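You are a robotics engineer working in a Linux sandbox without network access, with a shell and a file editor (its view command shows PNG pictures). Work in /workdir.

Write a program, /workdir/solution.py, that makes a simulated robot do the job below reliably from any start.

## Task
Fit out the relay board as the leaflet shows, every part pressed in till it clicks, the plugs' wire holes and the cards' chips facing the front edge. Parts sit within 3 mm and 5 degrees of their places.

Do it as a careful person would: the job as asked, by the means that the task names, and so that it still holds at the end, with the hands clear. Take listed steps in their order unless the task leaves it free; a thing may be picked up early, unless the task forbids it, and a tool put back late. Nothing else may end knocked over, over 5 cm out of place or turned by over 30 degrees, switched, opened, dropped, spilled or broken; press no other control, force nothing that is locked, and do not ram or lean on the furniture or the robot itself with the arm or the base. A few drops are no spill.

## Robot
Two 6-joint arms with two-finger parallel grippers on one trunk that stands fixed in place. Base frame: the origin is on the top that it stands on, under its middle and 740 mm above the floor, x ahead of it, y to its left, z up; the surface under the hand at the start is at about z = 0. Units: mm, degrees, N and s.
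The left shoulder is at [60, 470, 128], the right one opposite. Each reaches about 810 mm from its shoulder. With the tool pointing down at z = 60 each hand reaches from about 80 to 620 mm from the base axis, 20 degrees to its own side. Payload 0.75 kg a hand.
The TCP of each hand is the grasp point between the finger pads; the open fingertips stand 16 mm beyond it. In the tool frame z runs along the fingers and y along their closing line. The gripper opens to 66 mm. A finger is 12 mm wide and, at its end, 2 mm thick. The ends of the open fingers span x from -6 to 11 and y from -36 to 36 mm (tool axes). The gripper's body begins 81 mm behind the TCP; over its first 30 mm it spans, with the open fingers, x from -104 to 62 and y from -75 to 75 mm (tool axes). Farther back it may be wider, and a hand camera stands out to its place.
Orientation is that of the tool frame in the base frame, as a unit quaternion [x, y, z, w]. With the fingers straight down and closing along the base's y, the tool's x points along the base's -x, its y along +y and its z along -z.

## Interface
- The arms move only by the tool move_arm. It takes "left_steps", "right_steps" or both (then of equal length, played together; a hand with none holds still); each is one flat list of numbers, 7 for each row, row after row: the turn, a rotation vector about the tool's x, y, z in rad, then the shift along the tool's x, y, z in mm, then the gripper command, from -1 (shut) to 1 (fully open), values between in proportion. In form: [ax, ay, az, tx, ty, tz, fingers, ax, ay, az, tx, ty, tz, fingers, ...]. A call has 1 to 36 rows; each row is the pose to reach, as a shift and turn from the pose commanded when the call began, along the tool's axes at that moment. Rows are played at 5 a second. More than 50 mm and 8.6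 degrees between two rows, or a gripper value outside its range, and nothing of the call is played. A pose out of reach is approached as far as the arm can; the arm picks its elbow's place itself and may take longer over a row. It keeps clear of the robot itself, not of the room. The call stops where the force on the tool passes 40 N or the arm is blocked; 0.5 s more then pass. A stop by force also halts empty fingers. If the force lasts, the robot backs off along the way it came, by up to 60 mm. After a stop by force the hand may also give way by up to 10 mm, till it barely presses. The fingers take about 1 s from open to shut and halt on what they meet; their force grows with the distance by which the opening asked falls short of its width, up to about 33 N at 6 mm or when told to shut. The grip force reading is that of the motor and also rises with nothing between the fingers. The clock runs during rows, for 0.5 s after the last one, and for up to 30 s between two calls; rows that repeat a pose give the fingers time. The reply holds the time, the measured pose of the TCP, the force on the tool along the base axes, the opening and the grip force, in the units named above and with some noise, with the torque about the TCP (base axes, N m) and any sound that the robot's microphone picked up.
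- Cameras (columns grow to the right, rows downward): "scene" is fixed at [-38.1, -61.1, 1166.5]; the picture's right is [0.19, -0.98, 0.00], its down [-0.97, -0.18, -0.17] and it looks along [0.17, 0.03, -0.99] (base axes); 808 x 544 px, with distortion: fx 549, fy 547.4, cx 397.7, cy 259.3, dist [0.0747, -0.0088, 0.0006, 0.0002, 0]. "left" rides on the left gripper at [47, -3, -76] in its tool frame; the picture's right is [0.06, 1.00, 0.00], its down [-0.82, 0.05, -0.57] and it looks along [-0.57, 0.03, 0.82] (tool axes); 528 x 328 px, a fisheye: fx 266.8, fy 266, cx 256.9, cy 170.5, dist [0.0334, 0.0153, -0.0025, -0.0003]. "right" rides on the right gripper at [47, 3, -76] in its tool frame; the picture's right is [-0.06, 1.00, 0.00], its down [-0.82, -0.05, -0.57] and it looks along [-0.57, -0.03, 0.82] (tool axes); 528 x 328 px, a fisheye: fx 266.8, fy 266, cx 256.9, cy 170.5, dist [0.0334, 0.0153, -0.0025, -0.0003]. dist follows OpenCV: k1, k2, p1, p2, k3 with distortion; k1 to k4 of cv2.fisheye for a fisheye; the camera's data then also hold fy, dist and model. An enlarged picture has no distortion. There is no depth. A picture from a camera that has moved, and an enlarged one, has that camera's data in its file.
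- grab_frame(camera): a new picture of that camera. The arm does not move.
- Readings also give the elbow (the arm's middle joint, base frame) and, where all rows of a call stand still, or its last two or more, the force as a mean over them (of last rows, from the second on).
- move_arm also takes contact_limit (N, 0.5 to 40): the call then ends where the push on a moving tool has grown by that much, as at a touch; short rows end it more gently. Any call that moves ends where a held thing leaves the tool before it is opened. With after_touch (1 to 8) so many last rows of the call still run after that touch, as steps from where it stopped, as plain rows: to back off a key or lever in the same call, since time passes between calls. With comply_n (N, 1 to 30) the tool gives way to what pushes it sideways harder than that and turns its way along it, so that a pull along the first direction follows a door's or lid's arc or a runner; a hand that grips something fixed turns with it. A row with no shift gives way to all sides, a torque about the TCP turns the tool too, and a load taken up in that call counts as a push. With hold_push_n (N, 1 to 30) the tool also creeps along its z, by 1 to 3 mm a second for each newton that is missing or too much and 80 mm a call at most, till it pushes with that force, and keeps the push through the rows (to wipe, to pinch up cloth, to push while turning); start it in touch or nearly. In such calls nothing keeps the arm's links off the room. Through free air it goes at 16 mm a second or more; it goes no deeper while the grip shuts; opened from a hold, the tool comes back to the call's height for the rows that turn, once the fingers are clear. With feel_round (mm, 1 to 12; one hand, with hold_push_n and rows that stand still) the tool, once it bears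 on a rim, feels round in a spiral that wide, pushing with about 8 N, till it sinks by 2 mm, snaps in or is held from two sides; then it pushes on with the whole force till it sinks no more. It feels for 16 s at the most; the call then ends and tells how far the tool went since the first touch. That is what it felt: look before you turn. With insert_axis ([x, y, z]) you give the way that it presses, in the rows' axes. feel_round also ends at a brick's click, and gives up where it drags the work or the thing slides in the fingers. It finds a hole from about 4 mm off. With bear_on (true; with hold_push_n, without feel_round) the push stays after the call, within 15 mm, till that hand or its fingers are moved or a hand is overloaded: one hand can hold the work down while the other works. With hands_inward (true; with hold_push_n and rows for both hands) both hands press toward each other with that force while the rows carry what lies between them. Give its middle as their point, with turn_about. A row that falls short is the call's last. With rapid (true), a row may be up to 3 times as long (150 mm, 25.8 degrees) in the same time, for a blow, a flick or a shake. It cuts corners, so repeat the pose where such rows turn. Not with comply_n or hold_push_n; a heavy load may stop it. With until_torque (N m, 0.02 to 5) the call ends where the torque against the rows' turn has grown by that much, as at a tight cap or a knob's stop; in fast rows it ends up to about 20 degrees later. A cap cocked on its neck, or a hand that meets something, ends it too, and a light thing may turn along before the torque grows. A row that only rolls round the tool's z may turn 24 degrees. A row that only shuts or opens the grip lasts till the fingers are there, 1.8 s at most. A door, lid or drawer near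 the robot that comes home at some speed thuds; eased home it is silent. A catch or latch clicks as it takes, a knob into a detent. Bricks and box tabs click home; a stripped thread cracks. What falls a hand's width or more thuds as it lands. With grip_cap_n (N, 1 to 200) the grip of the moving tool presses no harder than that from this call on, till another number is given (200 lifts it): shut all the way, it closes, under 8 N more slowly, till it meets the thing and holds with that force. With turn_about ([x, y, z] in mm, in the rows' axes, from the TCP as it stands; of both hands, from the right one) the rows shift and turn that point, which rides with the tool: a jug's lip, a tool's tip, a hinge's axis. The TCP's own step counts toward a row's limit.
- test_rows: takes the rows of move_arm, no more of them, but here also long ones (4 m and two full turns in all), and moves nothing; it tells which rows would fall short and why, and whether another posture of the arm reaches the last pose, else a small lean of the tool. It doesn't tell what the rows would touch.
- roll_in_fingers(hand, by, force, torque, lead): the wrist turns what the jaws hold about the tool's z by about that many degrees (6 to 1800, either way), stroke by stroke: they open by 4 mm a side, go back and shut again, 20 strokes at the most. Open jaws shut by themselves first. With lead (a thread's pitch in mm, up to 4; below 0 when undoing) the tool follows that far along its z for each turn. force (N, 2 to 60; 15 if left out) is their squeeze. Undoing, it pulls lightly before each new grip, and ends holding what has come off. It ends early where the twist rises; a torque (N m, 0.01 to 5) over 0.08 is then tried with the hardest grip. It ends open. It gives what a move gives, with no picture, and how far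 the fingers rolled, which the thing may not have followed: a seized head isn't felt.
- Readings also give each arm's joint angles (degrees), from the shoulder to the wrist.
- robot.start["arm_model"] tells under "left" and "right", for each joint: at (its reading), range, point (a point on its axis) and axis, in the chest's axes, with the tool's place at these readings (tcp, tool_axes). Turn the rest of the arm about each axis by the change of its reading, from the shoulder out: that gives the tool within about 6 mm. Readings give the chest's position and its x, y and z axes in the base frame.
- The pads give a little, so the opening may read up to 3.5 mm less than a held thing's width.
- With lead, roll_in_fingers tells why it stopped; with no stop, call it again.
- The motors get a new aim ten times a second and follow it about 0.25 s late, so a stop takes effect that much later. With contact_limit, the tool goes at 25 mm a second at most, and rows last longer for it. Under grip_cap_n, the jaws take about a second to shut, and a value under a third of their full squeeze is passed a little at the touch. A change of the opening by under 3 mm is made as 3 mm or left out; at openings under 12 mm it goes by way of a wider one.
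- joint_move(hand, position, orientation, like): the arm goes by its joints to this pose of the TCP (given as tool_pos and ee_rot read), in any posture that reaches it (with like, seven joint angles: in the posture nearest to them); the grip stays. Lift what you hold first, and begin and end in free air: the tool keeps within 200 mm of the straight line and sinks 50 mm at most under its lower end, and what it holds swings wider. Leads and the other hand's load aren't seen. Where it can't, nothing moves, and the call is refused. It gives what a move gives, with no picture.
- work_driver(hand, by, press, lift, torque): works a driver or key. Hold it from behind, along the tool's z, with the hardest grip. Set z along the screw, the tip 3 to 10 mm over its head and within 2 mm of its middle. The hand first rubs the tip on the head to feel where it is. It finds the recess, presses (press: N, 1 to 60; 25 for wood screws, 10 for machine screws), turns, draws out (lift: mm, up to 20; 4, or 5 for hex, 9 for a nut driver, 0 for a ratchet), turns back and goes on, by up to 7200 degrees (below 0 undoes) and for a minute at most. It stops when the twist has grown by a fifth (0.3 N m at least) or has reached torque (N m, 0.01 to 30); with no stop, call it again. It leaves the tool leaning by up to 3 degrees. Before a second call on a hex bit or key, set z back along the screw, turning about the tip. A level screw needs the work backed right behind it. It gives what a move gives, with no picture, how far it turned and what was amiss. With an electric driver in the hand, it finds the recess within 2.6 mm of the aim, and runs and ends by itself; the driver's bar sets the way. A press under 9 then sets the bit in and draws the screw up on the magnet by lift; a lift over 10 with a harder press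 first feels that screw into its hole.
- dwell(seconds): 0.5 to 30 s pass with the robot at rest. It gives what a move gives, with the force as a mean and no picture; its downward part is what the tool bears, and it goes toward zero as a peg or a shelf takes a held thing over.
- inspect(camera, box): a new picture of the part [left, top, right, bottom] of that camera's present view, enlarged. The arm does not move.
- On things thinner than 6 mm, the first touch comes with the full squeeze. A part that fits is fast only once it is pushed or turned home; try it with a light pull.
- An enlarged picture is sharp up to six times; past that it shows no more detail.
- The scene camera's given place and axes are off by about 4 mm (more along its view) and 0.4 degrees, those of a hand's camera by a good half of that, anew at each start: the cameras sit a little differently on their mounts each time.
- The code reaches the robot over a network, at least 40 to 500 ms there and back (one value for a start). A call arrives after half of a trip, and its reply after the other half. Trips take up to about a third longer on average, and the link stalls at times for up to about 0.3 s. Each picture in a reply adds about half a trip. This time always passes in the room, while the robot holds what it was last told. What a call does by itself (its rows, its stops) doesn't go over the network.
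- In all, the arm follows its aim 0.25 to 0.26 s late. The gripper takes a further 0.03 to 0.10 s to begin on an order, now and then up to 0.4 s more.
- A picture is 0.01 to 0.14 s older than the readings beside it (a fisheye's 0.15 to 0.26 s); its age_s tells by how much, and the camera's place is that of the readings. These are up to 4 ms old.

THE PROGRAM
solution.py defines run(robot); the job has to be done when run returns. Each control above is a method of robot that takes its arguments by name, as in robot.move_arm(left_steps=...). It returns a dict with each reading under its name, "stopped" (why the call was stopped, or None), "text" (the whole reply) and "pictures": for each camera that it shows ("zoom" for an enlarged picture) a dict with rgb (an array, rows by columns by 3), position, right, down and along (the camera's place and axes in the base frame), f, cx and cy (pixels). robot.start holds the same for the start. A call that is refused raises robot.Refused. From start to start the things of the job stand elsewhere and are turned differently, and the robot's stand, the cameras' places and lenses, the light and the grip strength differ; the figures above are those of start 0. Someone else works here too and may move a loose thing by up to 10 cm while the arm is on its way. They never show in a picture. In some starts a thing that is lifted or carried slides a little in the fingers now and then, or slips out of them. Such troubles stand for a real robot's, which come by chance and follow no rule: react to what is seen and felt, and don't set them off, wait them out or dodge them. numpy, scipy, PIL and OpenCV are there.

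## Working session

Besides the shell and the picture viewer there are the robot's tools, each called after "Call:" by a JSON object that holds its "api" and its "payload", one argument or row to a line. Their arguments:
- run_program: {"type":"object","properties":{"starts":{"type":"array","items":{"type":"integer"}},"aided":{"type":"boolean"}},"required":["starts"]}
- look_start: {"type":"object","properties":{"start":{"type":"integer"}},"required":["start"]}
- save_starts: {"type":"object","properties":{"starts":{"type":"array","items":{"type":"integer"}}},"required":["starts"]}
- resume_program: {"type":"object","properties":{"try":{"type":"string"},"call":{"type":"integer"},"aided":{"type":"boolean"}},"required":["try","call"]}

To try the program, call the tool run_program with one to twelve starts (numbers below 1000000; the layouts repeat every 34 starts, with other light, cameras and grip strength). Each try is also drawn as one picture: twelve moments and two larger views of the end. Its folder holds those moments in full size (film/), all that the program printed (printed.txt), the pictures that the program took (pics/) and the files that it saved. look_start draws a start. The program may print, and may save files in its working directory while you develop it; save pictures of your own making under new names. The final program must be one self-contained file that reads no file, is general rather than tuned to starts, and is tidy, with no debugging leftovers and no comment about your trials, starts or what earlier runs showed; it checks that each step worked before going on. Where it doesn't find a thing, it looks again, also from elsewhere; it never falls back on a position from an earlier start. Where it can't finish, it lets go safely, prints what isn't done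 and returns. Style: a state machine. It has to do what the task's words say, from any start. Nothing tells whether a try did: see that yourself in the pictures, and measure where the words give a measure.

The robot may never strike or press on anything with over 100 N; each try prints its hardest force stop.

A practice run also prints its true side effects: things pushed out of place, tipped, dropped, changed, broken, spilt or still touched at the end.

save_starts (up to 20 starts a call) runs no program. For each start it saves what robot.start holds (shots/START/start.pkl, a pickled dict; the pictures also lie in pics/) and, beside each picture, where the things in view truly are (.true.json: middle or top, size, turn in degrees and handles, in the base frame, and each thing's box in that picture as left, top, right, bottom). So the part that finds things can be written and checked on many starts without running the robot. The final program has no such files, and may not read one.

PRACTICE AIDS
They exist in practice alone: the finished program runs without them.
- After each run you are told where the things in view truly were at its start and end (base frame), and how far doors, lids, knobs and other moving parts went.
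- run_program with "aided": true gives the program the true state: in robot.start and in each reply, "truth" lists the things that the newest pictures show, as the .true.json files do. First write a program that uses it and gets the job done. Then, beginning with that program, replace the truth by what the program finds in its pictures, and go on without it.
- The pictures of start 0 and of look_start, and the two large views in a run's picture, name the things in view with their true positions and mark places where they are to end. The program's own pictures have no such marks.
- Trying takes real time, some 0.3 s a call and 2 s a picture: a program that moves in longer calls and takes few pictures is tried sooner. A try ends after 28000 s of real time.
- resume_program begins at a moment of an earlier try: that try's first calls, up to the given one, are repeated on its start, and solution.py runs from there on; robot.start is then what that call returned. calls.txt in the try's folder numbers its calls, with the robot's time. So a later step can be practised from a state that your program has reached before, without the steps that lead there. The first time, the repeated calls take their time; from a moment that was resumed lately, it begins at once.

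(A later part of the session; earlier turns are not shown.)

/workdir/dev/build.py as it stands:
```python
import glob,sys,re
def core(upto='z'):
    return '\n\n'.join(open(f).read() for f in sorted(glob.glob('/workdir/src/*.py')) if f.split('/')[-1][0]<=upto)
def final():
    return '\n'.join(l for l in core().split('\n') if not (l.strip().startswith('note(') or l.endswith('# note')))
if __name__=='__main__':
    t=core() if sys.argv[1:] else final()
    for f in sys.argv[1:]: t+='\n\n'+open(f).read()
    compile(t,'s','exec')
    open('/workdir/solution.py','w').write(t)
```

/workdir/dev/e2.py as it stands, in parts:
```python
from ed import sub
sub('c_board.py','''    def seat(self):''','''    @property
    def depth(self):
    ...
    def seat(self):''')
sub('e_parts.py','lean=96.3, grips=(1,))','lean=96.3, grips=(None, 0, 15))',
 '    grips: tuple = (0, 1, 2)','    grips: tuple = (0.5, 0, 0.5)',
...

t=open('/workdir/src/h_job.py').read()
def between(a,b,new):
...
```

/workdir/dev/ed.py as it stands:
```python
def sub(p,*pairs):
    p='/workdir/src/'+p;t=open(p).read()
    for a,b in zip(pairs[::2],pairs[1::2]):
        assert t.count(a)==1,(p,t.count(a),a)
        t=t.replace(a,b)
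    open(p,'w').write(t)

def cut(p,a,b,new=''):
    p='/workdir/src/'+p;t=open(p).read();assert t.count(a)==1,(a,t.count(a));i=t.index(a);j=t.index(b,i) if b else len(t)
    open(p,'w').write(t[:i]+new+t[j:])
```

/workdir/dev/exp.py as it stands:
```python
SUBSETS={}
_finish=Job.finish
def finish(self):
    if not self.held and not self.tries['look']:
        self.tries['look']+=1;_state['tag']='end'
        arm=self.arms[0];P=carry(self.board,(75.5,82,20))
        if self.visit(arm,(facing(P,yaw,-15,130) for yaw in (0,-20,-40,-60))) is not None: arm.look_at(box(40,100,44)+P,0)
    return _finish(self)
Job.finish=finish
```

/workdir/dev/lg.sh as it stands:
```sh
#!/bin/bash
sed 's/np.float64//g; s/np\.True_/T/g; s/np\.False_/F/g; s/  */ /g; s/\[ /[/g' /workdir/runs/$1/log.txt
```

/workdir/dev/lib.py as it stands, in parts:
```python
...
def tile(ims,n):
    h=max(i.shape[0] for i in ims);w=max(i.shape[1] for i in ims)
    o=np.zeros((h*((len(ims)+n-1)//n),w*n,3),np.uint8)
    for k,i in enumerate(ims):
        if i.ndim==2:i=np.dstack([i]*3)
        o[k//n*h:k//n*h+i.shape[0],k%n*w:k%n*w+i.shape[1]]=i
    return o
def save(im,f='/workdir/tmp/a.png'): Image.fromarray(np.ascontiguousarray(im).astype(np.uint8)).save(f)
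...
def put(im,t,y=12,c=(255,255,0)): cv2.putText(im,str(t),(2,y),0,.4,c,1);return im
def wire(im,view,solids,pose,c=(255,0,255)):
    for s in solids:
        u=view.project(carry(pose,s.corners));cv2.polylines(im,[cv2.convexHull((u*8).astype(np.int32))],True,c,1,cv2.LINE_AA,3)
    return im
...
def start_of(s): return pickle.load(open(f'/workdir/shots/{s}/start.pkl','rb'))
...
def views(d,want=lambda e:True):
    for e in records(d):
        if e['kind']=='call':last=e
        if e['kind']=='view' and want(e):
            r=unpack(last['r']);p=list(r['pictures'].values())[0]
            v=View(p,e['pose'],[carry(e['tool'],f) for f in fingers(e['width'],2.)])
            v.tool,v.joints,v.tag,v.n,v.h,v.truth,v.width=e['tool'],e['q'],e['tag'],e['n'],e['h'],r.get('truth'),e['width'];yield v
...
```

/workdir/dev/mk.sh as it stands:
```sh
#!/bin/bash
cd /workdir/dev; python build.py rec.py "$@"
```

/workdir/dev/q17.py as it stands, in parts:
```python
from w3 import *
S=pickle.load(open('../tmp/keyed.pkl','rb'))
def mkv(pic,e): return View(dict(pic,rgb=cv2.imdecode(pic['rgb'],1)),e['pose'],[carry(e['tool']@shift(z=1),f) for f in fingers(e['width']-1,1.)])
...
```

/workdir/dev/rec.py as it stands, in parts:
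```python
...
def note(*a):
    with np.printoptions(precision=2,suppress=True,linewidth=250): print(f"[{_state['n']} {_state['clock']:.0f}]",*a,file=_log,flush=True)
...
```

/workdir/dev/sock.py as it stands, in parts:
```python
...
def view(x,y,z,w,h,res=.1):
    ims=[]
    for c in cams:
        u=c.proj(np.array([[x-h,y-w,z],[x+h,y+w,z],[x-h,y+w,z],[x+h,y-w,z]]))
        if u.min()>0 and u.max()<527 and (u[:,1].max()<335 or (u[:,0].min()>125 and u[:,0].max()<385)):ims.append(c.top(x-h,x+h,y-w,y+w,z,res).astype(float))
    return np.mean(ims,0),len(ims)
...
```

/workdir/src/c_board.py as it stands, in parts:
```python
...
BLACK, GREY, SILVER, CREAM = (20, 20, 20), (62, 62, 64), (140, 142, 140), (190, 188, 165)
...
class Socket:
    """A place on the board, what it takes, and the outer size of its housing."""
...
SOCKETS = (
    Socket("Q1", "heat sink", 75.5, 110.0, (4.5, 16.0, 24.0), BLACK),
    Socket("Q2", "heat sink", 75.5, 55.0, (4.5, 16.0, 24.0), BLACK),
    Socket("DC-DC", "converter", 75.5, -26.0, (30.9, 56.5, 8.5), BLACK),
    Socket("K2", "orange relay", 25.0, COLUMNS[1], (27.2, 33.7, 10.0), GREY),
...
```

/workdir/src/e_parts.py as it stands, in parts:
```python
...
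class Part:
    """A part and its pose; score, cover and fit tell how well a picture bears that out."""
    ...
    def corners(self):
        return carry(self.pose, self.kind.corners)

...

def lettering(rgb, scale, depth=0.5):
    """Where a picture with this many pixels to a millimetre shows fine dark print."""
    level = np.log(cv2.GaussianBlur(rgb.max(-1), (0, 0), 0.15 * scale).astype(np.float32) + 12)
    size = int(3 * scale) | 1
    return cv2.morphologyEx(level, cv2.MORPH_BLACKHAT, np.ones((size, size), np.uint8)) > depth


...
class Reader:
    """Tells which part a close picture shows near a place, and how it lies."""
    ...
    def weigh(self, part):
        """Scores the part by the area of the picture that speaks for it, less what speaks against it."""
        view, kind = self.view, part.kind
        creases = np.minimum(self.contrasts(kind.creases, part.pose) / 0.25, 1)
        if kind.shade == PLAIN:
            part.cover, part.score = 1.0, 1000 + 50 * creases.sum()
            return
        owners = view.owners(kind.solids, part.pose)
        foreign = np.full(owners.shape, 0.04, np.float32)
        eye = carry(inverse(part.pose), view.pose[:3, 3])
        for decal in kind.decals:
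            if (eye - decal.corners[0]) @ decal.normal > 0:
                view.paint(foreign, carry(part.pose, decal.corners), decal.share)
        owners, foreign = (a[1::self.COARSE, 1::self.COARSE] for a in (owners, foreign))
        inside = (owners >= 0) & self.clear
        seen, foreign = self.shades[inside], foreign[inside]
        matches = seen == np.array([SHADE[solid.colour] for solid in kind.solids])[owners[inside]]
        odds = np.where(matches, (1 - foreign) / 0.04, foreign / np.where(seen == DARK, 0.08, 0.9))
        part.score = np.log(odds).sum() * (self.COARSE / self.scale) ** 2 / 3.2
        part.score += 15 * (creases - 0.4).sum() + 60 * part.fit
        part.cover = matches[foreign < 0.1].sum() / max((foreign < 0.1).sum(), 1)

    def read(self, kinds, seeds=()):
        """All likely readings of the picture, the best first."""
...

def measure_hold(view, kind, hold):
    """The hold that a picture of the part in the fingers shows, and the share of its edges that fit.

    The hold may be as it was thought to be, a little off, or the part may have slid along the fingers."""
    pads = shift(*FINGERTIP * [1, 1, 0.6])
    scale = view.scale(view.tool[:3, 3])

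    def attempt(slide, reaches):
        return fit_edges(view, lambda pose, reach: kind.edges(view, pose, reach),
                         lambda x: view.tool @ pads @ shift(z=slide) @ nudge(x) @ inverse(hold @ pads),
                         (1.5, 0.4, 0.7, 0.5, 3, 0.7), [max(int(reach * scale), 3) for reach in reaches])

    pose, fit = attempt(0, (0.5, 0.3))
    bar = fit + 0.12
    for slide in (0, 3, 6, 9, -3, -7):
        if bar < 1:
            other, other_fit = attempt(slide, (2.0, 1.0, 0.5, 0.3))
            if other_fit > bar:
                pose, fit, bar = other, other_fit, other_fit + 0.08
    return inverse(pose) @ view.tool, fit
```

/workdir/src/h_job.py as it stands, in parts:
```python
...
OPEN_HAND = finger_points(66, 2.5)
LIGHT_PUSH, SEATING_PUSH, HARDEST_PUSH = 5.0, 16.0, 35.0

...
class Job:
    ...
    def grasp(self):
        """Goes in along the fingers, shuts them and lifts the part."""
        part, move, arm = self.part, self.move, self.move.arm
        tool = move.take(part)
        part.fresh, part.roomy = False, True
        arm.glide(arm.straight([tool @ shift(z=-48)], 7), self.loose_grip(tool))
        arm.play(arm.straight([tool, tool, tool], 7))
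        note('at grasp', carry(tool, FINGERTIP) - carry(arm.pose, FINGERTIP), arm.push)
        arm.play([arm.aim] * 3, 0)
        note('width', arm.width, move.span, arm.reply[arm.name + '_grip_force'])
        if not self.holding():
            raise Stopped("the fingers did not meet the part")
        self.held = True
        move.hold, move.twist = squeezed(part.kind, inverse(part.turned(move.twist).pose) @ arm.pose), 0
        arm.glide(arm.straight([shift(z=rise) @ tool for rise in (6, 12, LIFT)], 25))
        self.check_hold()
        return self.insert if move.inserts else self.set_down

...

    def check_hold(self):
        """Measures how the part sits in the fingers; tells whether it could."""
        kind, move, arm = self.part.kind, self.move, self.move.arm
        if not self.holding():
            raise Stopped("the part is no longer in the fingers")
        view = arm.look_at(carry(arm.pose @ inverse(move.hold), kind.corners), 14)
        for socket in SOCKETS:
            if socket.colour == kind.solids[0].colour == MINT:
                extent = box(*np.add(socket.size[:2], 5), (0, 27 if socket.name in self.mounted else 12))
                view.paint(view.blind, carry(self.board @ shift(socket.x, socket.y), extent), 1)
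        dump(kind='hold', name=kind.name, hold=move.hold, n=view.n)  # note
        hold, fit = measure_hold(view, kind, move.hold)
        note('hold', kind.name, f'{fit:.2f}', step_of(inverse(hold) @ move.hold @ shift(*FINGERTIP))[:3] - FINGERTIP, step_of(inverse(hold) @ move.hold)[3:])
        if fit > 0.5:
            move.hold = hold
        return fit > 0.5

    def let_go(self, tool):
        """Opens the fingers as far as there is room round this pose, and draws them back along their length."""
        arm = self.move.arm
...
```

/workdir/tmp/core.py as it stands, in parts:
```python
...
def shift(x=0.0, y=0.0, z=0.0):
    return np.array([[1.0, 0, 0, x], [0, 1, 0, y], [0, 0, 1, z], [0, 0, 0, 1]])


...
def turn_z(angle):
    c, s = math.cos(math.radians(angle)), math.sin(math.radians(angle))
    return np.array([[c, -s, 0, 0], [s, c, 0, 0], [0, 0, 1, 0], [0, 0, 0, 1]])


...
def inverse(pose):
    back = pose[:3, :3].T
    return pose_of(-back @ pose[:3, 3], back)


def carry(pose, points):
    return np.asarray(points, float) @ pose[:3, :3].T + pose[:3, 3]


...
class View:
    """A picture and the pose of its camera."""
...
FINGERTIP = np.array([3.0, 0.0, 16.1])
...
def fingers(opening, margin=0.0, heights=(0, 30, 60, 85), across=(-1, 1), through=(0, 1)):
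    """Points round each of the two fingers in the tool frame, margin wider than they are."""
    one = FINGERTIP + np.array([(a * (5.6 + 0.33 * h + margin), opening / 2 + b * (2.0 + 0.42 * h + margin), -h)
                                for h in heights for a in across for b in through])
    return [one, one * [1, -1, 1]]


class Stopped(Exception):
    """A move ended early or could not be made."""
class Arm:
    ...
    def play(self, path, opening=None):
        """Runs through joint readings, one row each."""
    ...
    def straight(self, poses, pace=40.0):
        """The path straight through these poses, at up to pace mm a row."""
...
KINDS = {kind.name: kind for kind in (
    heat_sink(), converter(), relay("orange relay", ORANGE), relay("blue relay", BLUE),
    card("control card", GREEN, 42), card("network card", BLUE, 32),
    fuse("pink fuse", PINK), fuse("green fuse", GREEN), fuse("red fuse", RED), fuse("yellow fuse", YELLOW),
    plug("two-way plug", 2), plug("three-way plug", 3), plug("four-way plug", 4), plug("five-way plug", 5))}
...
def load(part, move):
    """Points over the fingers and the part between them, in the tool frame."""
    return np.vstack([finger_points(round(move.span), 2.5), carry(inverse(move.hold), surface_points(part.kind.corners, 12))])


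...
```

```bash
cd /workdir/dev; cat lib.py | head -60; cat > q20.py <<'E'
import pickle,sys,numpy as np
np.set_printoptions(precision=1,suppress=True,linewidth=200)
def recs(d):
    f=open(f'/workdir/runs/{d}/rec.pkl','rb')
    while 1:
        try: yield pickle.load(f)
        except EOFError: return
for e in recs('017_start130'):
    if e['kind']=='call' and (956<=e['n']<=961 or 976<=e['n']<=979):
        r=e['r'];print(e['n'],e['name'],r.get('right_tool_pos'),r.get('right_contact_force'),r.get('right_moment'),r.get('right_width'),r.get('right_grip_force'),r.get('right_joint angles'))
    if e['kind']=='play' and (956<=e['n']<=961 or 976<=e['n']<=979):
        print('   ',e['path'][-1]-e['q'],e['cmd']-e['q'],e['pose'][:3,3],e['pose'][:3,2].round(2)*10,e['pose'][:3,1]*10)
    if e['kind']=='board':print(e['board'])
E
python q20.py; dev=1; ../dev/lg.sh 017_start130 | grep -E "found|MOUNTED" | cut -c1-120
```

```text
import sys,pickle,json,time,os,glob
sys.path.insert(0,'/workdir/dev')
import build
note=lambda *a:None
dump=lambda **k:None
only=lambda todo,tries:todo
_t=build.core();open('/workdir/tmp/core.py','w').write(_t)
exec(compile(_t,'/workdir/tmp/core.py','exec'))
from PIL import Image
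np.set_printoptions(suppress=True,linewidth=220,precision=2)
def tile(ims,n):
    h=max(i.shape[0] for i in ims);w=max(i.shape[1] for i in ims)
    o=np.zeros((h*((len(ims)+n-1)//n),w*n,3),np.uint8)
    for k,i in enumerate(ims):
        if i.ndim==2:i=np.dstack([i]*3)
        o[k//n*h:k//n*h+i.shape[0],k%n*w:k%n*w+i.shape[1]]=i
    return o
def save(im,f='/workdir/tmp/a.png'): Image.fromarray(np.ascontiguousarray(im).astype(np.uint8)).save(f)
def small(im,w): return cv2.resize(im,(w,int(w*im.shape[0]/im.shape[1])),interpolation=cv2.INTER_AREA)
def gam(im,g=.7): return (255*(im/255.)**g).astype(np.uint8)
def put(im,t,y=12,c=(255,255,0)): cv2.putText(im,str(t),(2,y),0,.4,c,1);return im
def wire(im,view,solids,pose,c=(255,0,255)):
    for s in solids:
        u=view.project(carry(pose,s.corners));cv2.polylines(im,[cv2.convexHull((u*8).astype(np.int32))],True,c,1,cv2.LINE_AA,3)
    return im
class Fake:
    def __init__(s,start): s.start=start
def start_of(s): return pickle.load(open(f'/workdir/shots/{s}/start.pkl','rb'))
def records(d):
    f=open(f'/workdir/runs/{d}/rec.pkl','rb')
    while True:
        try: yield pickle.load(f)
        except (EOFError,pickle.UnpicklingError): return
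def unpack(r):
    r=dict(r)
    if r.get('pictures'): r['pictures']={k:dict(p,rgb=cv2.imdecode(p['rgb'],1)) for k,p in r['pictures'].items()}
    return r
def views(d,want=lambda e:True):
    for e in records(d):
        if e['kind']=='call':last=e
        if e['kind']=='view' and want(e):
            r=unpack(last['r']);p=list(r['pictures'].values())[0]
            v=View(p,e['pose'],[carry(e['tool'],f) for f in fingers(e['width'],2.)])
            v.tool,v.joints,v.tag,v.n,v.h,v.truth,v.width=e['tool'],e['q'],e['tag'],e['n'],e['h'],r.get('truth'),e['width'];yield v
def plot(series,title='',size=(330,240),xl=None,yl=None,line=False):
    W,H=size;im=np.full((H,W,3),255,np.uint8);X=np.concatenate([s[0] for s in series]);Y=np.concatenate([s[1] for s in series])
    xl=xl or (X.min()-1e-6,X.max()+1e-6);yl=yl or (Y.min()-1e-6,Y.max()+1e-6)
    f=lambda x,y:(int(30+(x-xl[0])/(xl[1]-xl[0])*(W-35)),int(H-15-(y-yl[0])/(yl[1]-yl[0])*(H-30)))
    for lim,ax in((xl,0),(yl,1)):
        st=10**math.floor(math.log10((lim[1]-lim[0])/2));st*=1 if (lim[1]-lim[0])/st<8 else 2 if (lim[1]-lim[0])/st<14 else 5
        for t in np.arange(math.ceil(lim[0]/st),lim[1]/st)*st:
            a,b=(f(t,yl[0]),f(t,yl[1])) if ax==0 else (f(xl[0],t),f(xl[1],t));cv2.line(im,a,b,(120,)*3 if abs(t)<1e-9 else (220,)*3)
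            cv2.putText(im,f'{t:.4g}',(a[0]-8,H-3) if ax==0 else (0,a[1]+3),0,.33,(0,0,0))
    for (x,y),c in zip(series,[(200,0,0),(0,0,220),(0,150,0),(200,120,0),(150,0,150),(0,150,150)]*5):
        P=[f(a,b) for a,b in zip(x,y)]
        if line:cv2.polylines(im,[np.array(P,np.int32)],False,c)
        for p in P:cv2.circle(im,p,1 if line else 2,c,-1)
    cv2.putText(im,title,(35,11),0,.42,(0,0,0));return im
[[  1.   -0.    0.  308.5]
 [  0.    1.    0.    0.6]
 [  0.    0.    1.   24. ]
 [  0.    0.    0.    1. ]]
956 inspect None None None None None None
957 move_arm [216.0, -242.5, 56.6] [-0.9, -1.9, 2.3] [-0.06, 0.13, 0.18] 30.0 0.1 [34.5, -14.5, 0.0, 150.9, 58.5, 35.7, 80.1]
    [ 0.5 -0.  -0.2  0.1 -0.7  0.3] [ 0.3  0.1 -0.2  0.6 -0.6 -0.4] [ 216.9 -244.3   55.7] [ 0.1  5.9 -8.1] [10.  -0.2 -0.1]
958 move_arm [218.7, -213.5, 17.6] [-8.8, -16.3, 17.1] [-0.26, 0.24, 0.3] 31.4 2.9 [40.9, -2.4, 0.0, 150.2, 80.0, 27.2, 60.7]
    [ 0.2  0.  -0.5 -1.2  0.2  2.1] [ 0.5  0.2 -1.1 -0.7 -0.3  1.7] [ 218.3 -216.3   16.2] [ 0.2  5.9 -8.1] [10.  -0.2  0.1]
959 move_arm [215.5, -211.8, 18.5] [-0.5, -0.5, 1.9] [-0.08, -0.13, -0.03] 25.8 0.1 [41.7, -2.6, 0.0, 150.1, 79.0, 27.1, 62.2]
    [-0.6  0.3 -0.4  0.2  0.2  0.4] [ 0.  -0.2 -0.2  0.4 -0.4 -0.4] [ 215.2 -214.5   17.2] [ 0.1  5.8 -8.1] [10.  -0.1  0.1]
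960 move_arm [215.0, -211.8, 18.8] [-0.5, 0.3, 2.0] [-0.13, -0.18, -0.04] 33.7 0.1 [41.5, -2.6, 0.0, 150.1, 79.0, 27.5, 62.0]
    [ 0.1  0.  -0.1 -0.1 -0.3  0.1] [ 0.1 -0.2 -0.3  0.2 -0.7 -0.3] [ 214.7 -214.5   17.4] [ 0.1  5.9 -8.1] [10.  -0.1  0. ]
961 move_arm [212.0, -215.0, 74.9] [0.5, 0.5, -6.3] [0.07, -0.14, -0.16] 33.7 0.1 [41.4, -14.8, 0.0, 145.9, 51.8, 35.3, 93.0]
    [ 0.4 -0.5 -0.2 -0.5 -0.7  0.8] [ 0.6 -1.1 -0.7 -0.3 -1.   0.4] [ 213.4 -216.    74.5] [-0.   5.8 -8.1] [10.  -0.1 -0.1]
976 move_arm [211.8, -241.1, 55.6] [-0.7, -3.3, 2.9] [0.04, 0.14, 0.17] 29.7 0.1 [33.2, -14.2, 0.0, 152.9, 66.1, 36.4, 71.1]
    [-0.2  0.1 -0.1 -0.   0.1 -0.2] [-0.   0.1 -0.3  0.6  0.1 -0.5] [ 212.2 -243.3   54.3] [ 0.1  6.3 -7.8] [10.  -0.1 -0. ]
977 move_arm [214.6, -211.5, 18.3] [-4.4, -4.9, 2.5] [0.09, 0.08, 0.18] 29.7 0.0 [40.1, -1.8, 0.0, 151.7, 87.8, 29.5, 52.3]
    [ 0.2 -0.  -0.2  0.1  0.   0. ] [ 0.2  0.  -0.7  0.7  0.1 -0.5] [ 213.6 -214.6   16.4] [ 0.1  6.3 -7.8] [10.  -0.1 -0. ]
978 move_arm [214.8, -211.3, 17.9] [-3.7, -3.8, 2.3] [0.02, 0.03, 0.02] 16.9 24.1 [40.1, -1.7, 0.0, 151.6, 87.8, 29.5, 52.3]
    [ 0.2 -0.2 -0.1  0.1  0.  -0.1] [ 0.1 -0.1 -0.6  0.7  0.1 -0.6] [ 213.8 -214.4   16. ] [ 0.1  6.3 -7.8] [10.  -0.1 -0. ]
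979 move_arm [211.1, -213.8, 77.2] [-0.4, 0.5, -6.6] [0.05, -0.16, -0.17] 16.9 24.0 [39.8, -15.2, 0.0, 147.7, 59.7, 35.5, 84.5]
    [ 0.5 -0.4 -0.5 -0.9 -0.5  1.5] [ 0.5 -1.1 -1.  -0.8 -0.1  1.3] [ 212.1 -215.2   76.3] [-0.   6.3 -7.8] [10.  -0.1 -0.1]
[110 153] found four-way plug [100.97 -255.33 12.5 ] [0. 0. 1.] 115.95573472195939
[113 157] found network card [325.29 -216.42 23. ] [0. 0. 1.] 111.61877914706864
[117 160] found control card [155.89 -211.95 23. ] [0. 0. 1.] -118.62459350811704
[121 164] found five-way plug [241.45 -399.35 8.85] [-0.59 -0.81 0. ] 143.76749489241894
[125 167] found three-way plug [208.45 -246.9 12.5 ] [0. 0. 1.] 80.06735031191624
[129 170] found two-way plug [219.2 -200.51 7.67] [-0.04 -1. 0. ] -92.14553982410837
[135 178] found yellow fuse [466.87 91.21 6.55] [-0.88 0.48 0. ] -118.82103621776798
[139 182] found orange relay [204.26 213.44 10.75] [-0.93 0.36 0. ] -110.98427302453673
[142 186] found converter [143.21 58.17 9.5 ] [0. 0. 1.] -128.2437989971813
[183 238] found red fuse [317.11 219.23 6.55] [-0.78 -0.63 0. ] -50.8489574133837
[186 244] found blue relay [322.7 442.72 17.05] [0. 0. 1.] -100.29798799460562
[189 247] found orange relay [384.76 273.22 17.05] [0. 0. 1.] -93.33359231769218
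[192 250] found blue relay [409.78 220.77 17.05] [0. 0. 1.] 89.61364137436304
[204 268] found green fuse [350.35 393.23 6.55] [-0.59 -0.81 0. ] -36.29687181442397
[215 286] found pink fuse [315.96 339.95 6.55] [0.98 -0.21 0. ] 77.80477187346241
[222 299] found heat sink [434.15 364.63 12. ] [-0.37 -0.93 0. ] -21.53399501333044
[226 303] found heat sink [160.47 359.14 12. ] [0.01 1. 0. ] 179.31916651043724
[256 347] found heat sink [420.11 339.48 12. ] [0.76 -0.65 0. ] 49.790657468000276
[302 416] MOUNTED Q1
[387 532] MOUNTED Q2
[410 572] found converter [96.94 142.87 9.5 ] [0. 0. 1.] -143.4197358035076
[438 613] MOUNTED DC-DC
[466 658] MOUNTED K2
[513 729] MOUNTED K3
[537 763] MOUNTED K1
[574 833] MOUNTED K4
[586 849] found control card [155.76 -211.9 23. ] [0. 0. 1.] -118.6290183134191
[611 887] MOUNTED CONTROL
[634 919] MOUNTED NETWORK
[679 988] MOUNTED F1
[727 1067] MOUNTED F2
[788 1163] MOUNTED F3
[853 1269] MOUNTED F4
[882 1313] MOUNTED X1
[949 1426] MOUNTED X2
[969 1458] found two-way plug [214.23 -199.42 7.67] [-0.02 -1. 0. ] -91.23425834798853
[1013 1537] MOUNTED X3
[1044 1607] MOUNTED X4
```

```bash
cd /workdir/dev; cat > q21.py <<'E'
from lib import *
ims=[put(v.rgb.copy(),v.n) for v in views('017_start130',lambda e:962<=e['n']<=968)]
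s=start_of(28)['pictures']['scene']['rgb']
ims=[cv2.resize(i,None,fx=1.6,fy=1.6) for i in ims]+[cv2.resize(s[200:380,380:660],None,fx=3,fy=3,interpolation=cv2.INTER_CUBIC)]
save(tile(ims,2))
for t in json.load(open(glob.glob('/workdir/shots/28/pics/*scene.true.json')[0])) if 0 else []:print(t)
print(glob.glob('/workdir/shots/28/**',recursive=True))
E
python q21.py
```

```text
['/workdir/shots/28/', '/workdir/shots/28/start.pkl', '/workdir/shots/28/pics', '/workdir/shots/28/pics/000_scene.png', '/workdir/shots/28/pics/000_left.json', '/workdir/shots/28/pics/000_left.png', '/workdir/shots/28/pics/000_scene.json', '/workdir/shots/28/pics/000_scene.true.json', '/workdir/shots/28/pics/000_right.true.json', '/workdir/shots/28/pics/000_right.png', '/workdir/shots/28/pics/000_left.true.json', '/workdir/shots/28/pics/000_right.json']
```

View /workdir/tmp/a.png

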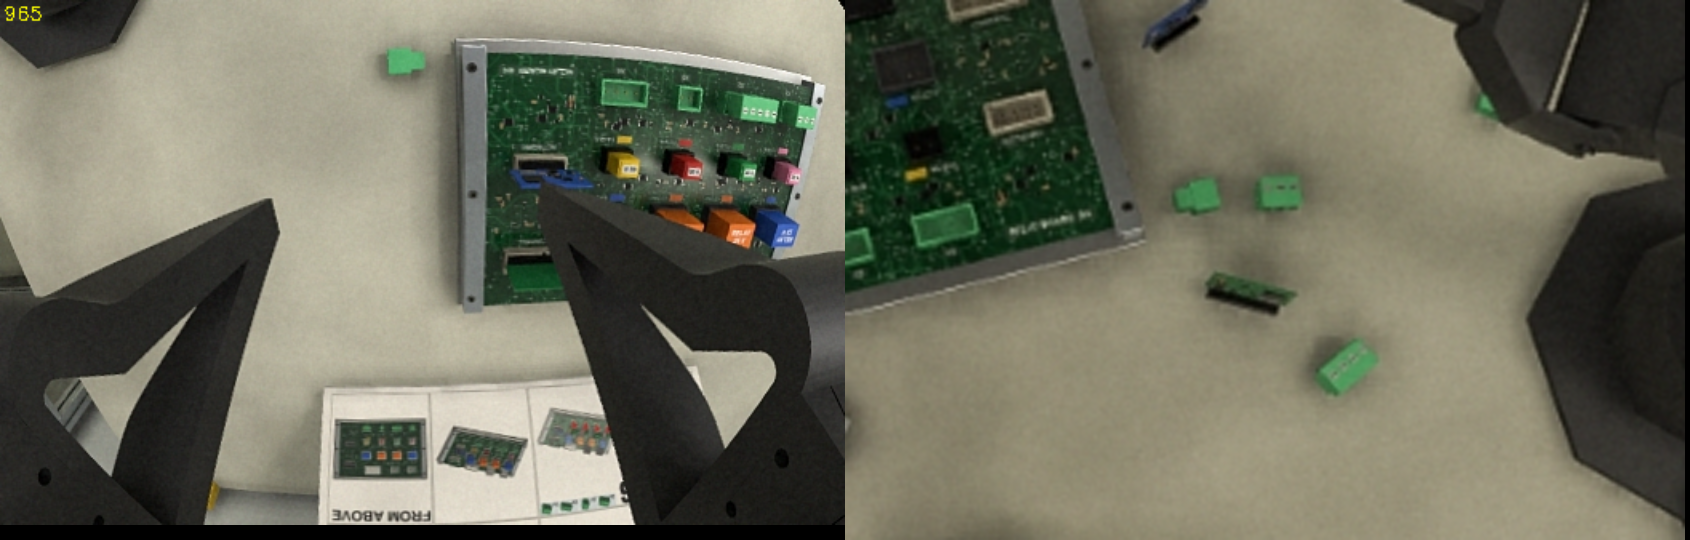

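```bash
cd /workdir/dev; cat > e1.py <<'E'
from ed import *
sub('c_board.py','''Socket("Q1", "heat sink", 75.5, 110.0, (4.5, 16.0, 24.0), BLACK)''','''Socket("Q1", "heat sink", 76.0, 111.0, (4.5, 16.0, 24.0), BLACK, 0.5)''',
'''Socket("Q2", "heat sink", 75.5, 55.0, (4.5, 16.0, 24.0), BLACK)''','''Socket("Q2", "heat sink", 76.0, 51.0, (4.5, 16.0, 24.0), BLACK, 0.5)''',
'''"converter", 75.5, -26.0''','''"converter", 76.0, -26.0''')
sub('e_parts.py','''            if (eye - decal.corners[0]) @ decal.normal > 0:
''','''            if (eye - decal.corners[0]) @ decal.normal > 0.12 * np.linalg.norm(eye - decal.corners[0]):
''',
'''def lettering(rgb, scale, depth=0.5):''','''def lettering(rgb, scale):''','''np.uint8)) > depth''','''np.uint8)) > 0.5''',
'''def measure_hold(view''','''def faces_away(view, kind, hold):
    """Whether a picture of a keyed part in the fingers shows its front where the hold has its back."""
    part, twin = (Part(kind, view.tool @ inverse(hold) @ turn_z(angle)) for angle in (0, 180))
    reader = Reader(view, part.middle)
    reader.weigh(part)
    reader.weigh(twin)
    note('twin', int(part.score - twin.score), round(part.cover, 2), round(twin.cover, 2))
    return twin.cover > 0.75 and twin.score > part.score + 30


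def measure_hold(view''')
sub('h_job.py','''LIGHT_PUSH, SEATING_PUSH, HARDEST_PUSH = 5.0, 16.0, 35.0''','''LIGHT_PUSH, GRAZING_PUSH, SEATING_PUSH, HARDEST_PUSH = 5.0, 12.0, 16.0, 35.0''',
'''        arm.play([arm.aim] * 3, 0)
''','''        if arm.push > GRAZING_PUSH:
            arm.play(arm.straight([shift(z=rise) @ tool for rise in (5, 2, 2, 2)], 7))
            note('grazed', carry(tool, FINGERTIP) - carry(arm.pose, FINGERTIP), arm.push)
            if arm.push > GRAZING_PUSH:
                raise Stopped("the fingers have met something on their way in")
        arm.play([arm.aim] * 3, 0)
''',
'''        self.check_hold()
        return self.insert if''','''        self.check_hold(part.kind.keyed)
        return self.insert if''',
'''    def check_hold(self):
        """Measures how the part sits in the fingers; tells whether it could."""''','''    def check_hold(self, front_too=False):
        """Measures how the part sits in the fingers, and if asked which way it faces; tells whether it could."""''',
'''            move.hold = hold
        return fit''','''            move.hold = hold
        if front_too and faces_away(view, kind, move.hold):
            move.hold = turn_z(180) @ move.hold
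            raise Stopped("the part faces the other way")
        return fit''')
E
python e1.py; grep -n "lettering(" *.py ../src/* | cut -c1-120; cat > q22.py <<'E'
import pickle,numpy as np
for m in('free','hold'):
    o=pickle.load(open(f'../tmp/keyed_{m}.pkl','rb'))
    print(m,len(o),'wrong',[(x[0],x[1],x[2],x[4],round(x[5]),round(x[6])) for x in o if not x[3]])
    if m=='free':print('sure',np.mean([x[5]>28 for x in o]))
    else:print(sorted(round(x[6]) for x in o)[:20])
E
(python q17.py free & python q17.py hold; wait); python q22.py
```

```text
e1.py:8:'''def lettering(rgb, scale, depth=0.5):''','''def lettering(rgb, scale):''','''np.uint8)) > depth''','''np.uint
q10.py:13:    mask = lettering(rgb, 2.0, 0.25) & (cv2.erode(shown.astype(np.uint8), np.ones((7, 7))) > 0)
q8.py:9:        m=lettering(rgb,2.0,0.25);sh=shades(rgb)
../src/e_parts.py:167:def lettering(rgb, scale):
../src/e_parts.py:229:        for pixels in patches(lettering(self.view.rgb, self.scale) & (self.view.blind == 0), int(4
free 488 wrong [('010_start10', 92, 'two-way plug', 90, 34, 34), ('010_start10', 259, 'two-way plug', 90, 49, 49), ('010_start3', 83, 'two-way plug', 90, 30, 30), ('010_start4', 88, 'two-way plug', 90, 23, 23), ('010_start4', 91, 'two-way plug', 90, 7, 7), ('010_start4', 93, 'two-way plug', 90, 54, 54), ('012_start1', 1946, 'five-way plug', 90, 12, 164), ('012_start1', 1956, 'five-way plug', 90, 7, 166), ('012_start17', 1553, 'five-way plug', 90, 21, 160), ('012_start17', 1569, 'five-way plug', 90, 28, 160), ('012_start19', 116, 'network card', 0, 0, 0), ('012_start19', 136, 'two-way plug', 90, 28, 28), ('012_start19', 140, 'two-way plug', 90, 8, 8), ('012_start19', 150, 'two-way plug', 90, 43, 43), ('012_start19', 1745, 'two-way plug', 90, 11, 11), ('012_start3', 111, 'two-way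 plug', 90, 31, 31), ('012_start3', 4065, 'two-way plug', 90, 14, 14), ('016_start114', 112, 'network card', 0, 0, 0), ('016_start114', 172, 'five-way plug', 90, 31, 152), ('016_start114', 1146, 'five-way plug', 90, 41, 165), ('016_start114', 1150, 'five-way plug', 90, 11, 145), ('016_start114', 1168, 'five-way plug', 90, 8, 124), ('016_start114', 1177, 'five-way plug', 90, 32, 151), ('016_start114', 1186, 'five-way plug', 90, 46, 164), ('017_start127', 116, 'two-way plug', 90, 34, 34), ('017_start127', 1085, 'two-way plug', 90, 15, 15), ('017_start130', 117, 'control card', 0, 0, 0), ('017_start130', 129, 'two-way plug', 90, 32, 32), ('017_start130', 586, 'control card', 0, 0, 0), ('017_start130', 956, 'two-way plug', 90, 14, 14), ('017_start130', 969, 'two-way plug', 90, 36, 36), ('017_start130', 975, 'two-way plug', 90, 18, 18), ('017_start135', 124, 'control card', 0, 0, 0)]
sure 0.9508196721311475
hold 426 wrong []
[-147, -131, -121, -121, -67, -31, 0, 0, 0, 0, 0, 0, 0, 0, 3, 4, 6, 8, 17, 17]
```

```bash
cd /workdir/dev; python - <<'E'
import pickle,numpy as np
o=pickle.load(open('../tmp/keyed_hold.pkl','rb'))
for x in sorted(o,key=lambda x:x[6])[:16]:print(x[0],x[1],x[2],round(x[6]),x[7].round(2),round(x[8],2))
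E
```

```text
012_start19 1309 control card -147 [0.25 0.   0.97] 0.47
012_start6 1159 control card -131 [0.28 0.02 0.96] 0.54
017_start130 602 control card -121 [-0.42  0.04  0.91] 0.95
017_start130 599 control card -121 [-0.42  0.04  0.9 ] 0.83
012_start21 1292 control card -67 [0.34 0.03 0.94] 0.7
012_start19 1305 control card -31 [ 0.29 -0.    0.96] 0.56
010_start10 286 two-way plug 0 [ 0.01 -0.98  0.21] 0.96
010_start10 290 two-way plug 0 [ 0.01 -0.98  0.21] 0.98
012_start19 1773 two-way plug 0 [-0.   -0.97  0.23] 0.95
012_start3 4071 two-way plug 0 [-0.01 -0.98  0.22] 0.96
012_start3 4075 two-way plug 0 [-0.01 -0.98  0.22] 0.98
017_start127 1091 two-way plug 0 [-0.04 -0.98  0.21] 0.96
017_start127 1095 two-way plug 0 [-0.04 -0.98  0.22] 0.97
012_start19 1777 two-way plug 0 [-0.01 -0.97  0.23] 0.96
017_start130 986 two-way plug 3 [-0.03 -0.96  0.27] 0.95
017_start130 981 two-way plug 4 [-0.04 -0.96  0.27] 0.97
```

```bash
cd /workdir/dev; cat > q23.py <<'E'
from w3 import *
S=pickle.load(open('../tmp/keyed.pkl','rb'))
def mkv(pic,e): return View(dict(pic,rgb=cv2.imdecode(pic['rgb'],1)),e['pose'],[carry(e['tool']@shift(z=1),f) for f in fingers(e['width']-1,1.)])
ims=[]
for tag,d,pic,e,t in S:
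    if tag=='hold' and (d,e['n']) in (('012_start19',1309),('012_start19',1305),('012_start6',1159),('012_start21',1292),('017_start130',599),('017_start130',602)):
        v=mkv(pic,e);k=KINDS[t['name']];v.tool=e['tool'];h,fit=measure_hold(v,k,t['hold'])
        p,q=(Part(k,v.tool@inverse(h)@turn_z(a)) for a in (0,180));R=Reader(v,p.middle);R.weigh(p);R.weigh(q)
        print(d,e['n'],fit,p.score,p.cover,q.score,q.cover)
        ims+=[put(cv2.resize(wire(v.rgb.copy(),v,k.solids,p.pose),(400,400)),f"{d} {e['n']}"),cv2.resize(R.shades*35,(400,400),interpolation=0)]
save(tile(ims,4))
E
python q23.py
```

```text
012_start19 1305 0.9585798816568047 117.7448406041083 0.559748427672956 148.33515487895122 0.6179853607528756
012_start19 1309 0.9583333333333334 -7.098950999527549 0.4693132001948368 139.70281414609312 0.609208103130755
012_start21 1292 0.9885714285714285 474.92813290594603 0.700955593029792 541.869751518058 0.7003914483589281
012_start6 1159 0.9640718562874252 155.9242626958947 0.5366249420491424 286.4848167212885 0.6581961345740873
017_start130 599 1.0 794.4354287927436 0.8329251700680272 915.406870246241 0.9016809387884555
017_start130 602 0.8214285714285714 948.0130905418453 0.9538247566063978 1069.2853765928744 0.973073803730738
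```

View /workdir/tmp/a.png

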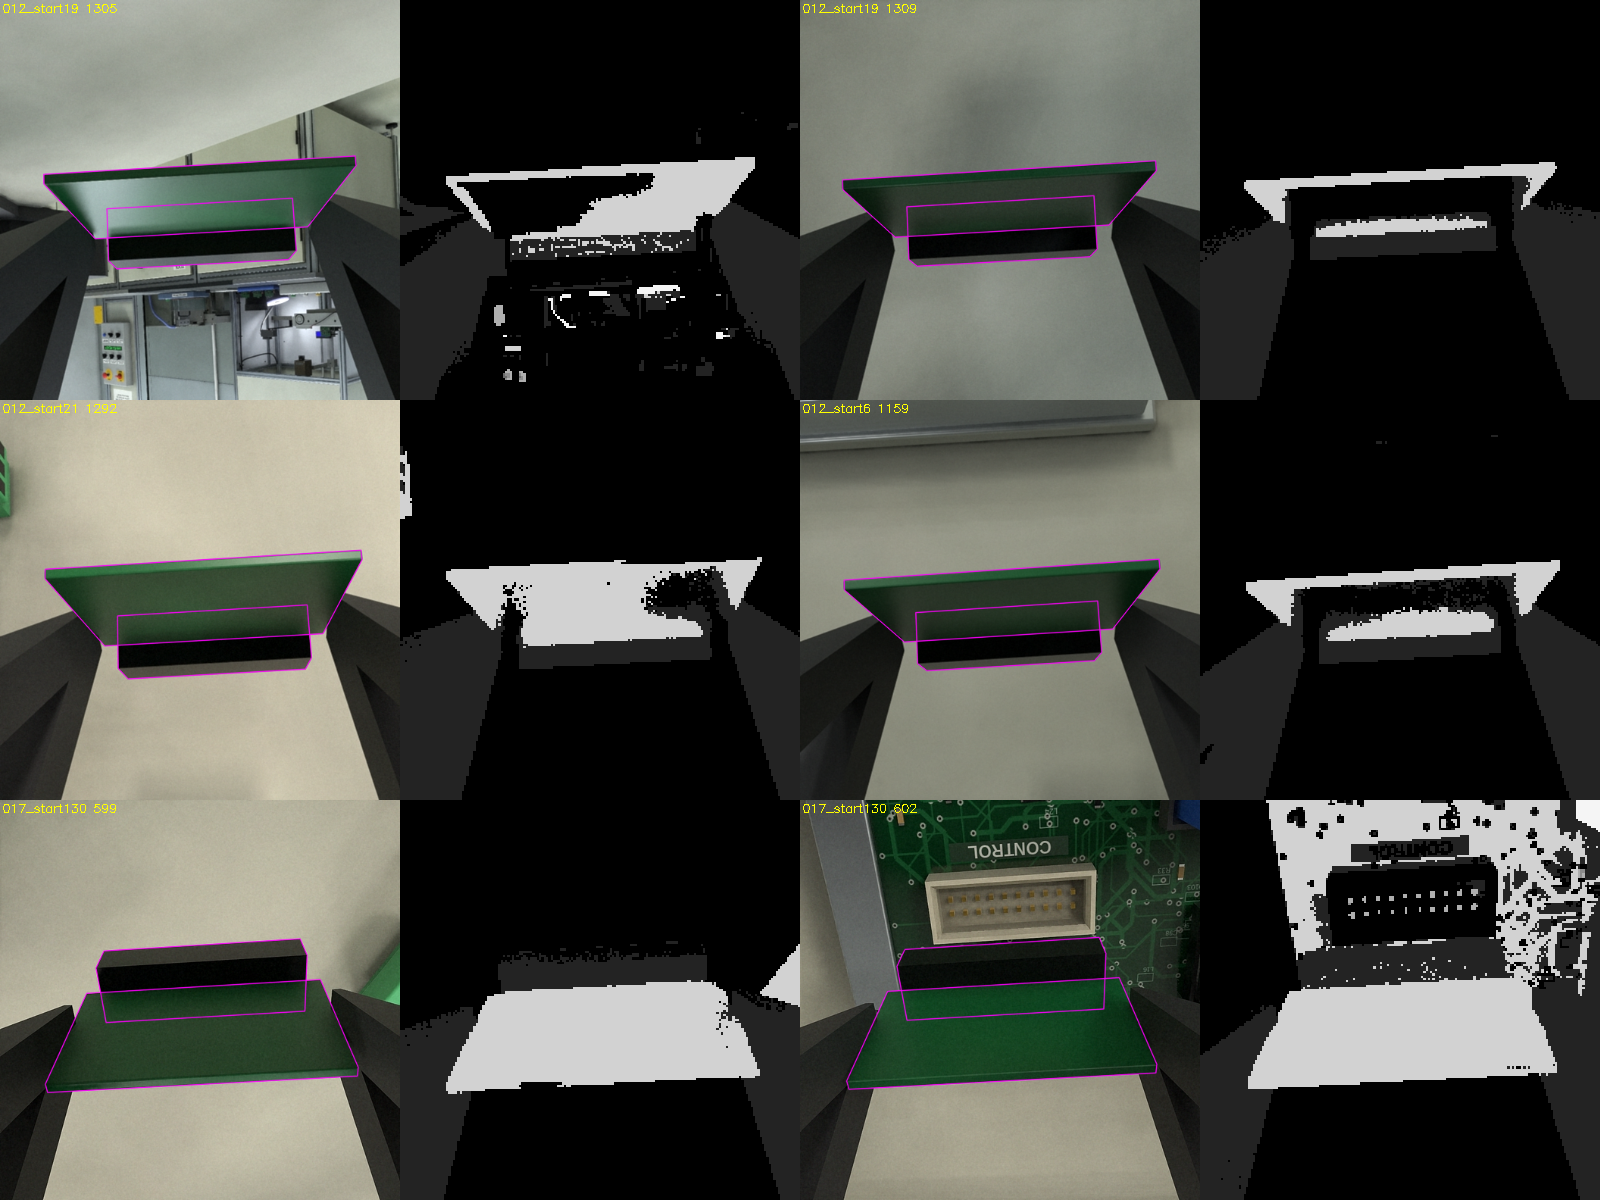

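```bash
cd /workdir/dev; sed -i 's/twin.cover > 0.75/twin.cover > 0.8/' ../src/e_parts.py; ./mk.sh exp.py; python -c "import ast;ast.parse(open('/workdir/solution.py').read())"
```

```text
(no output)
```

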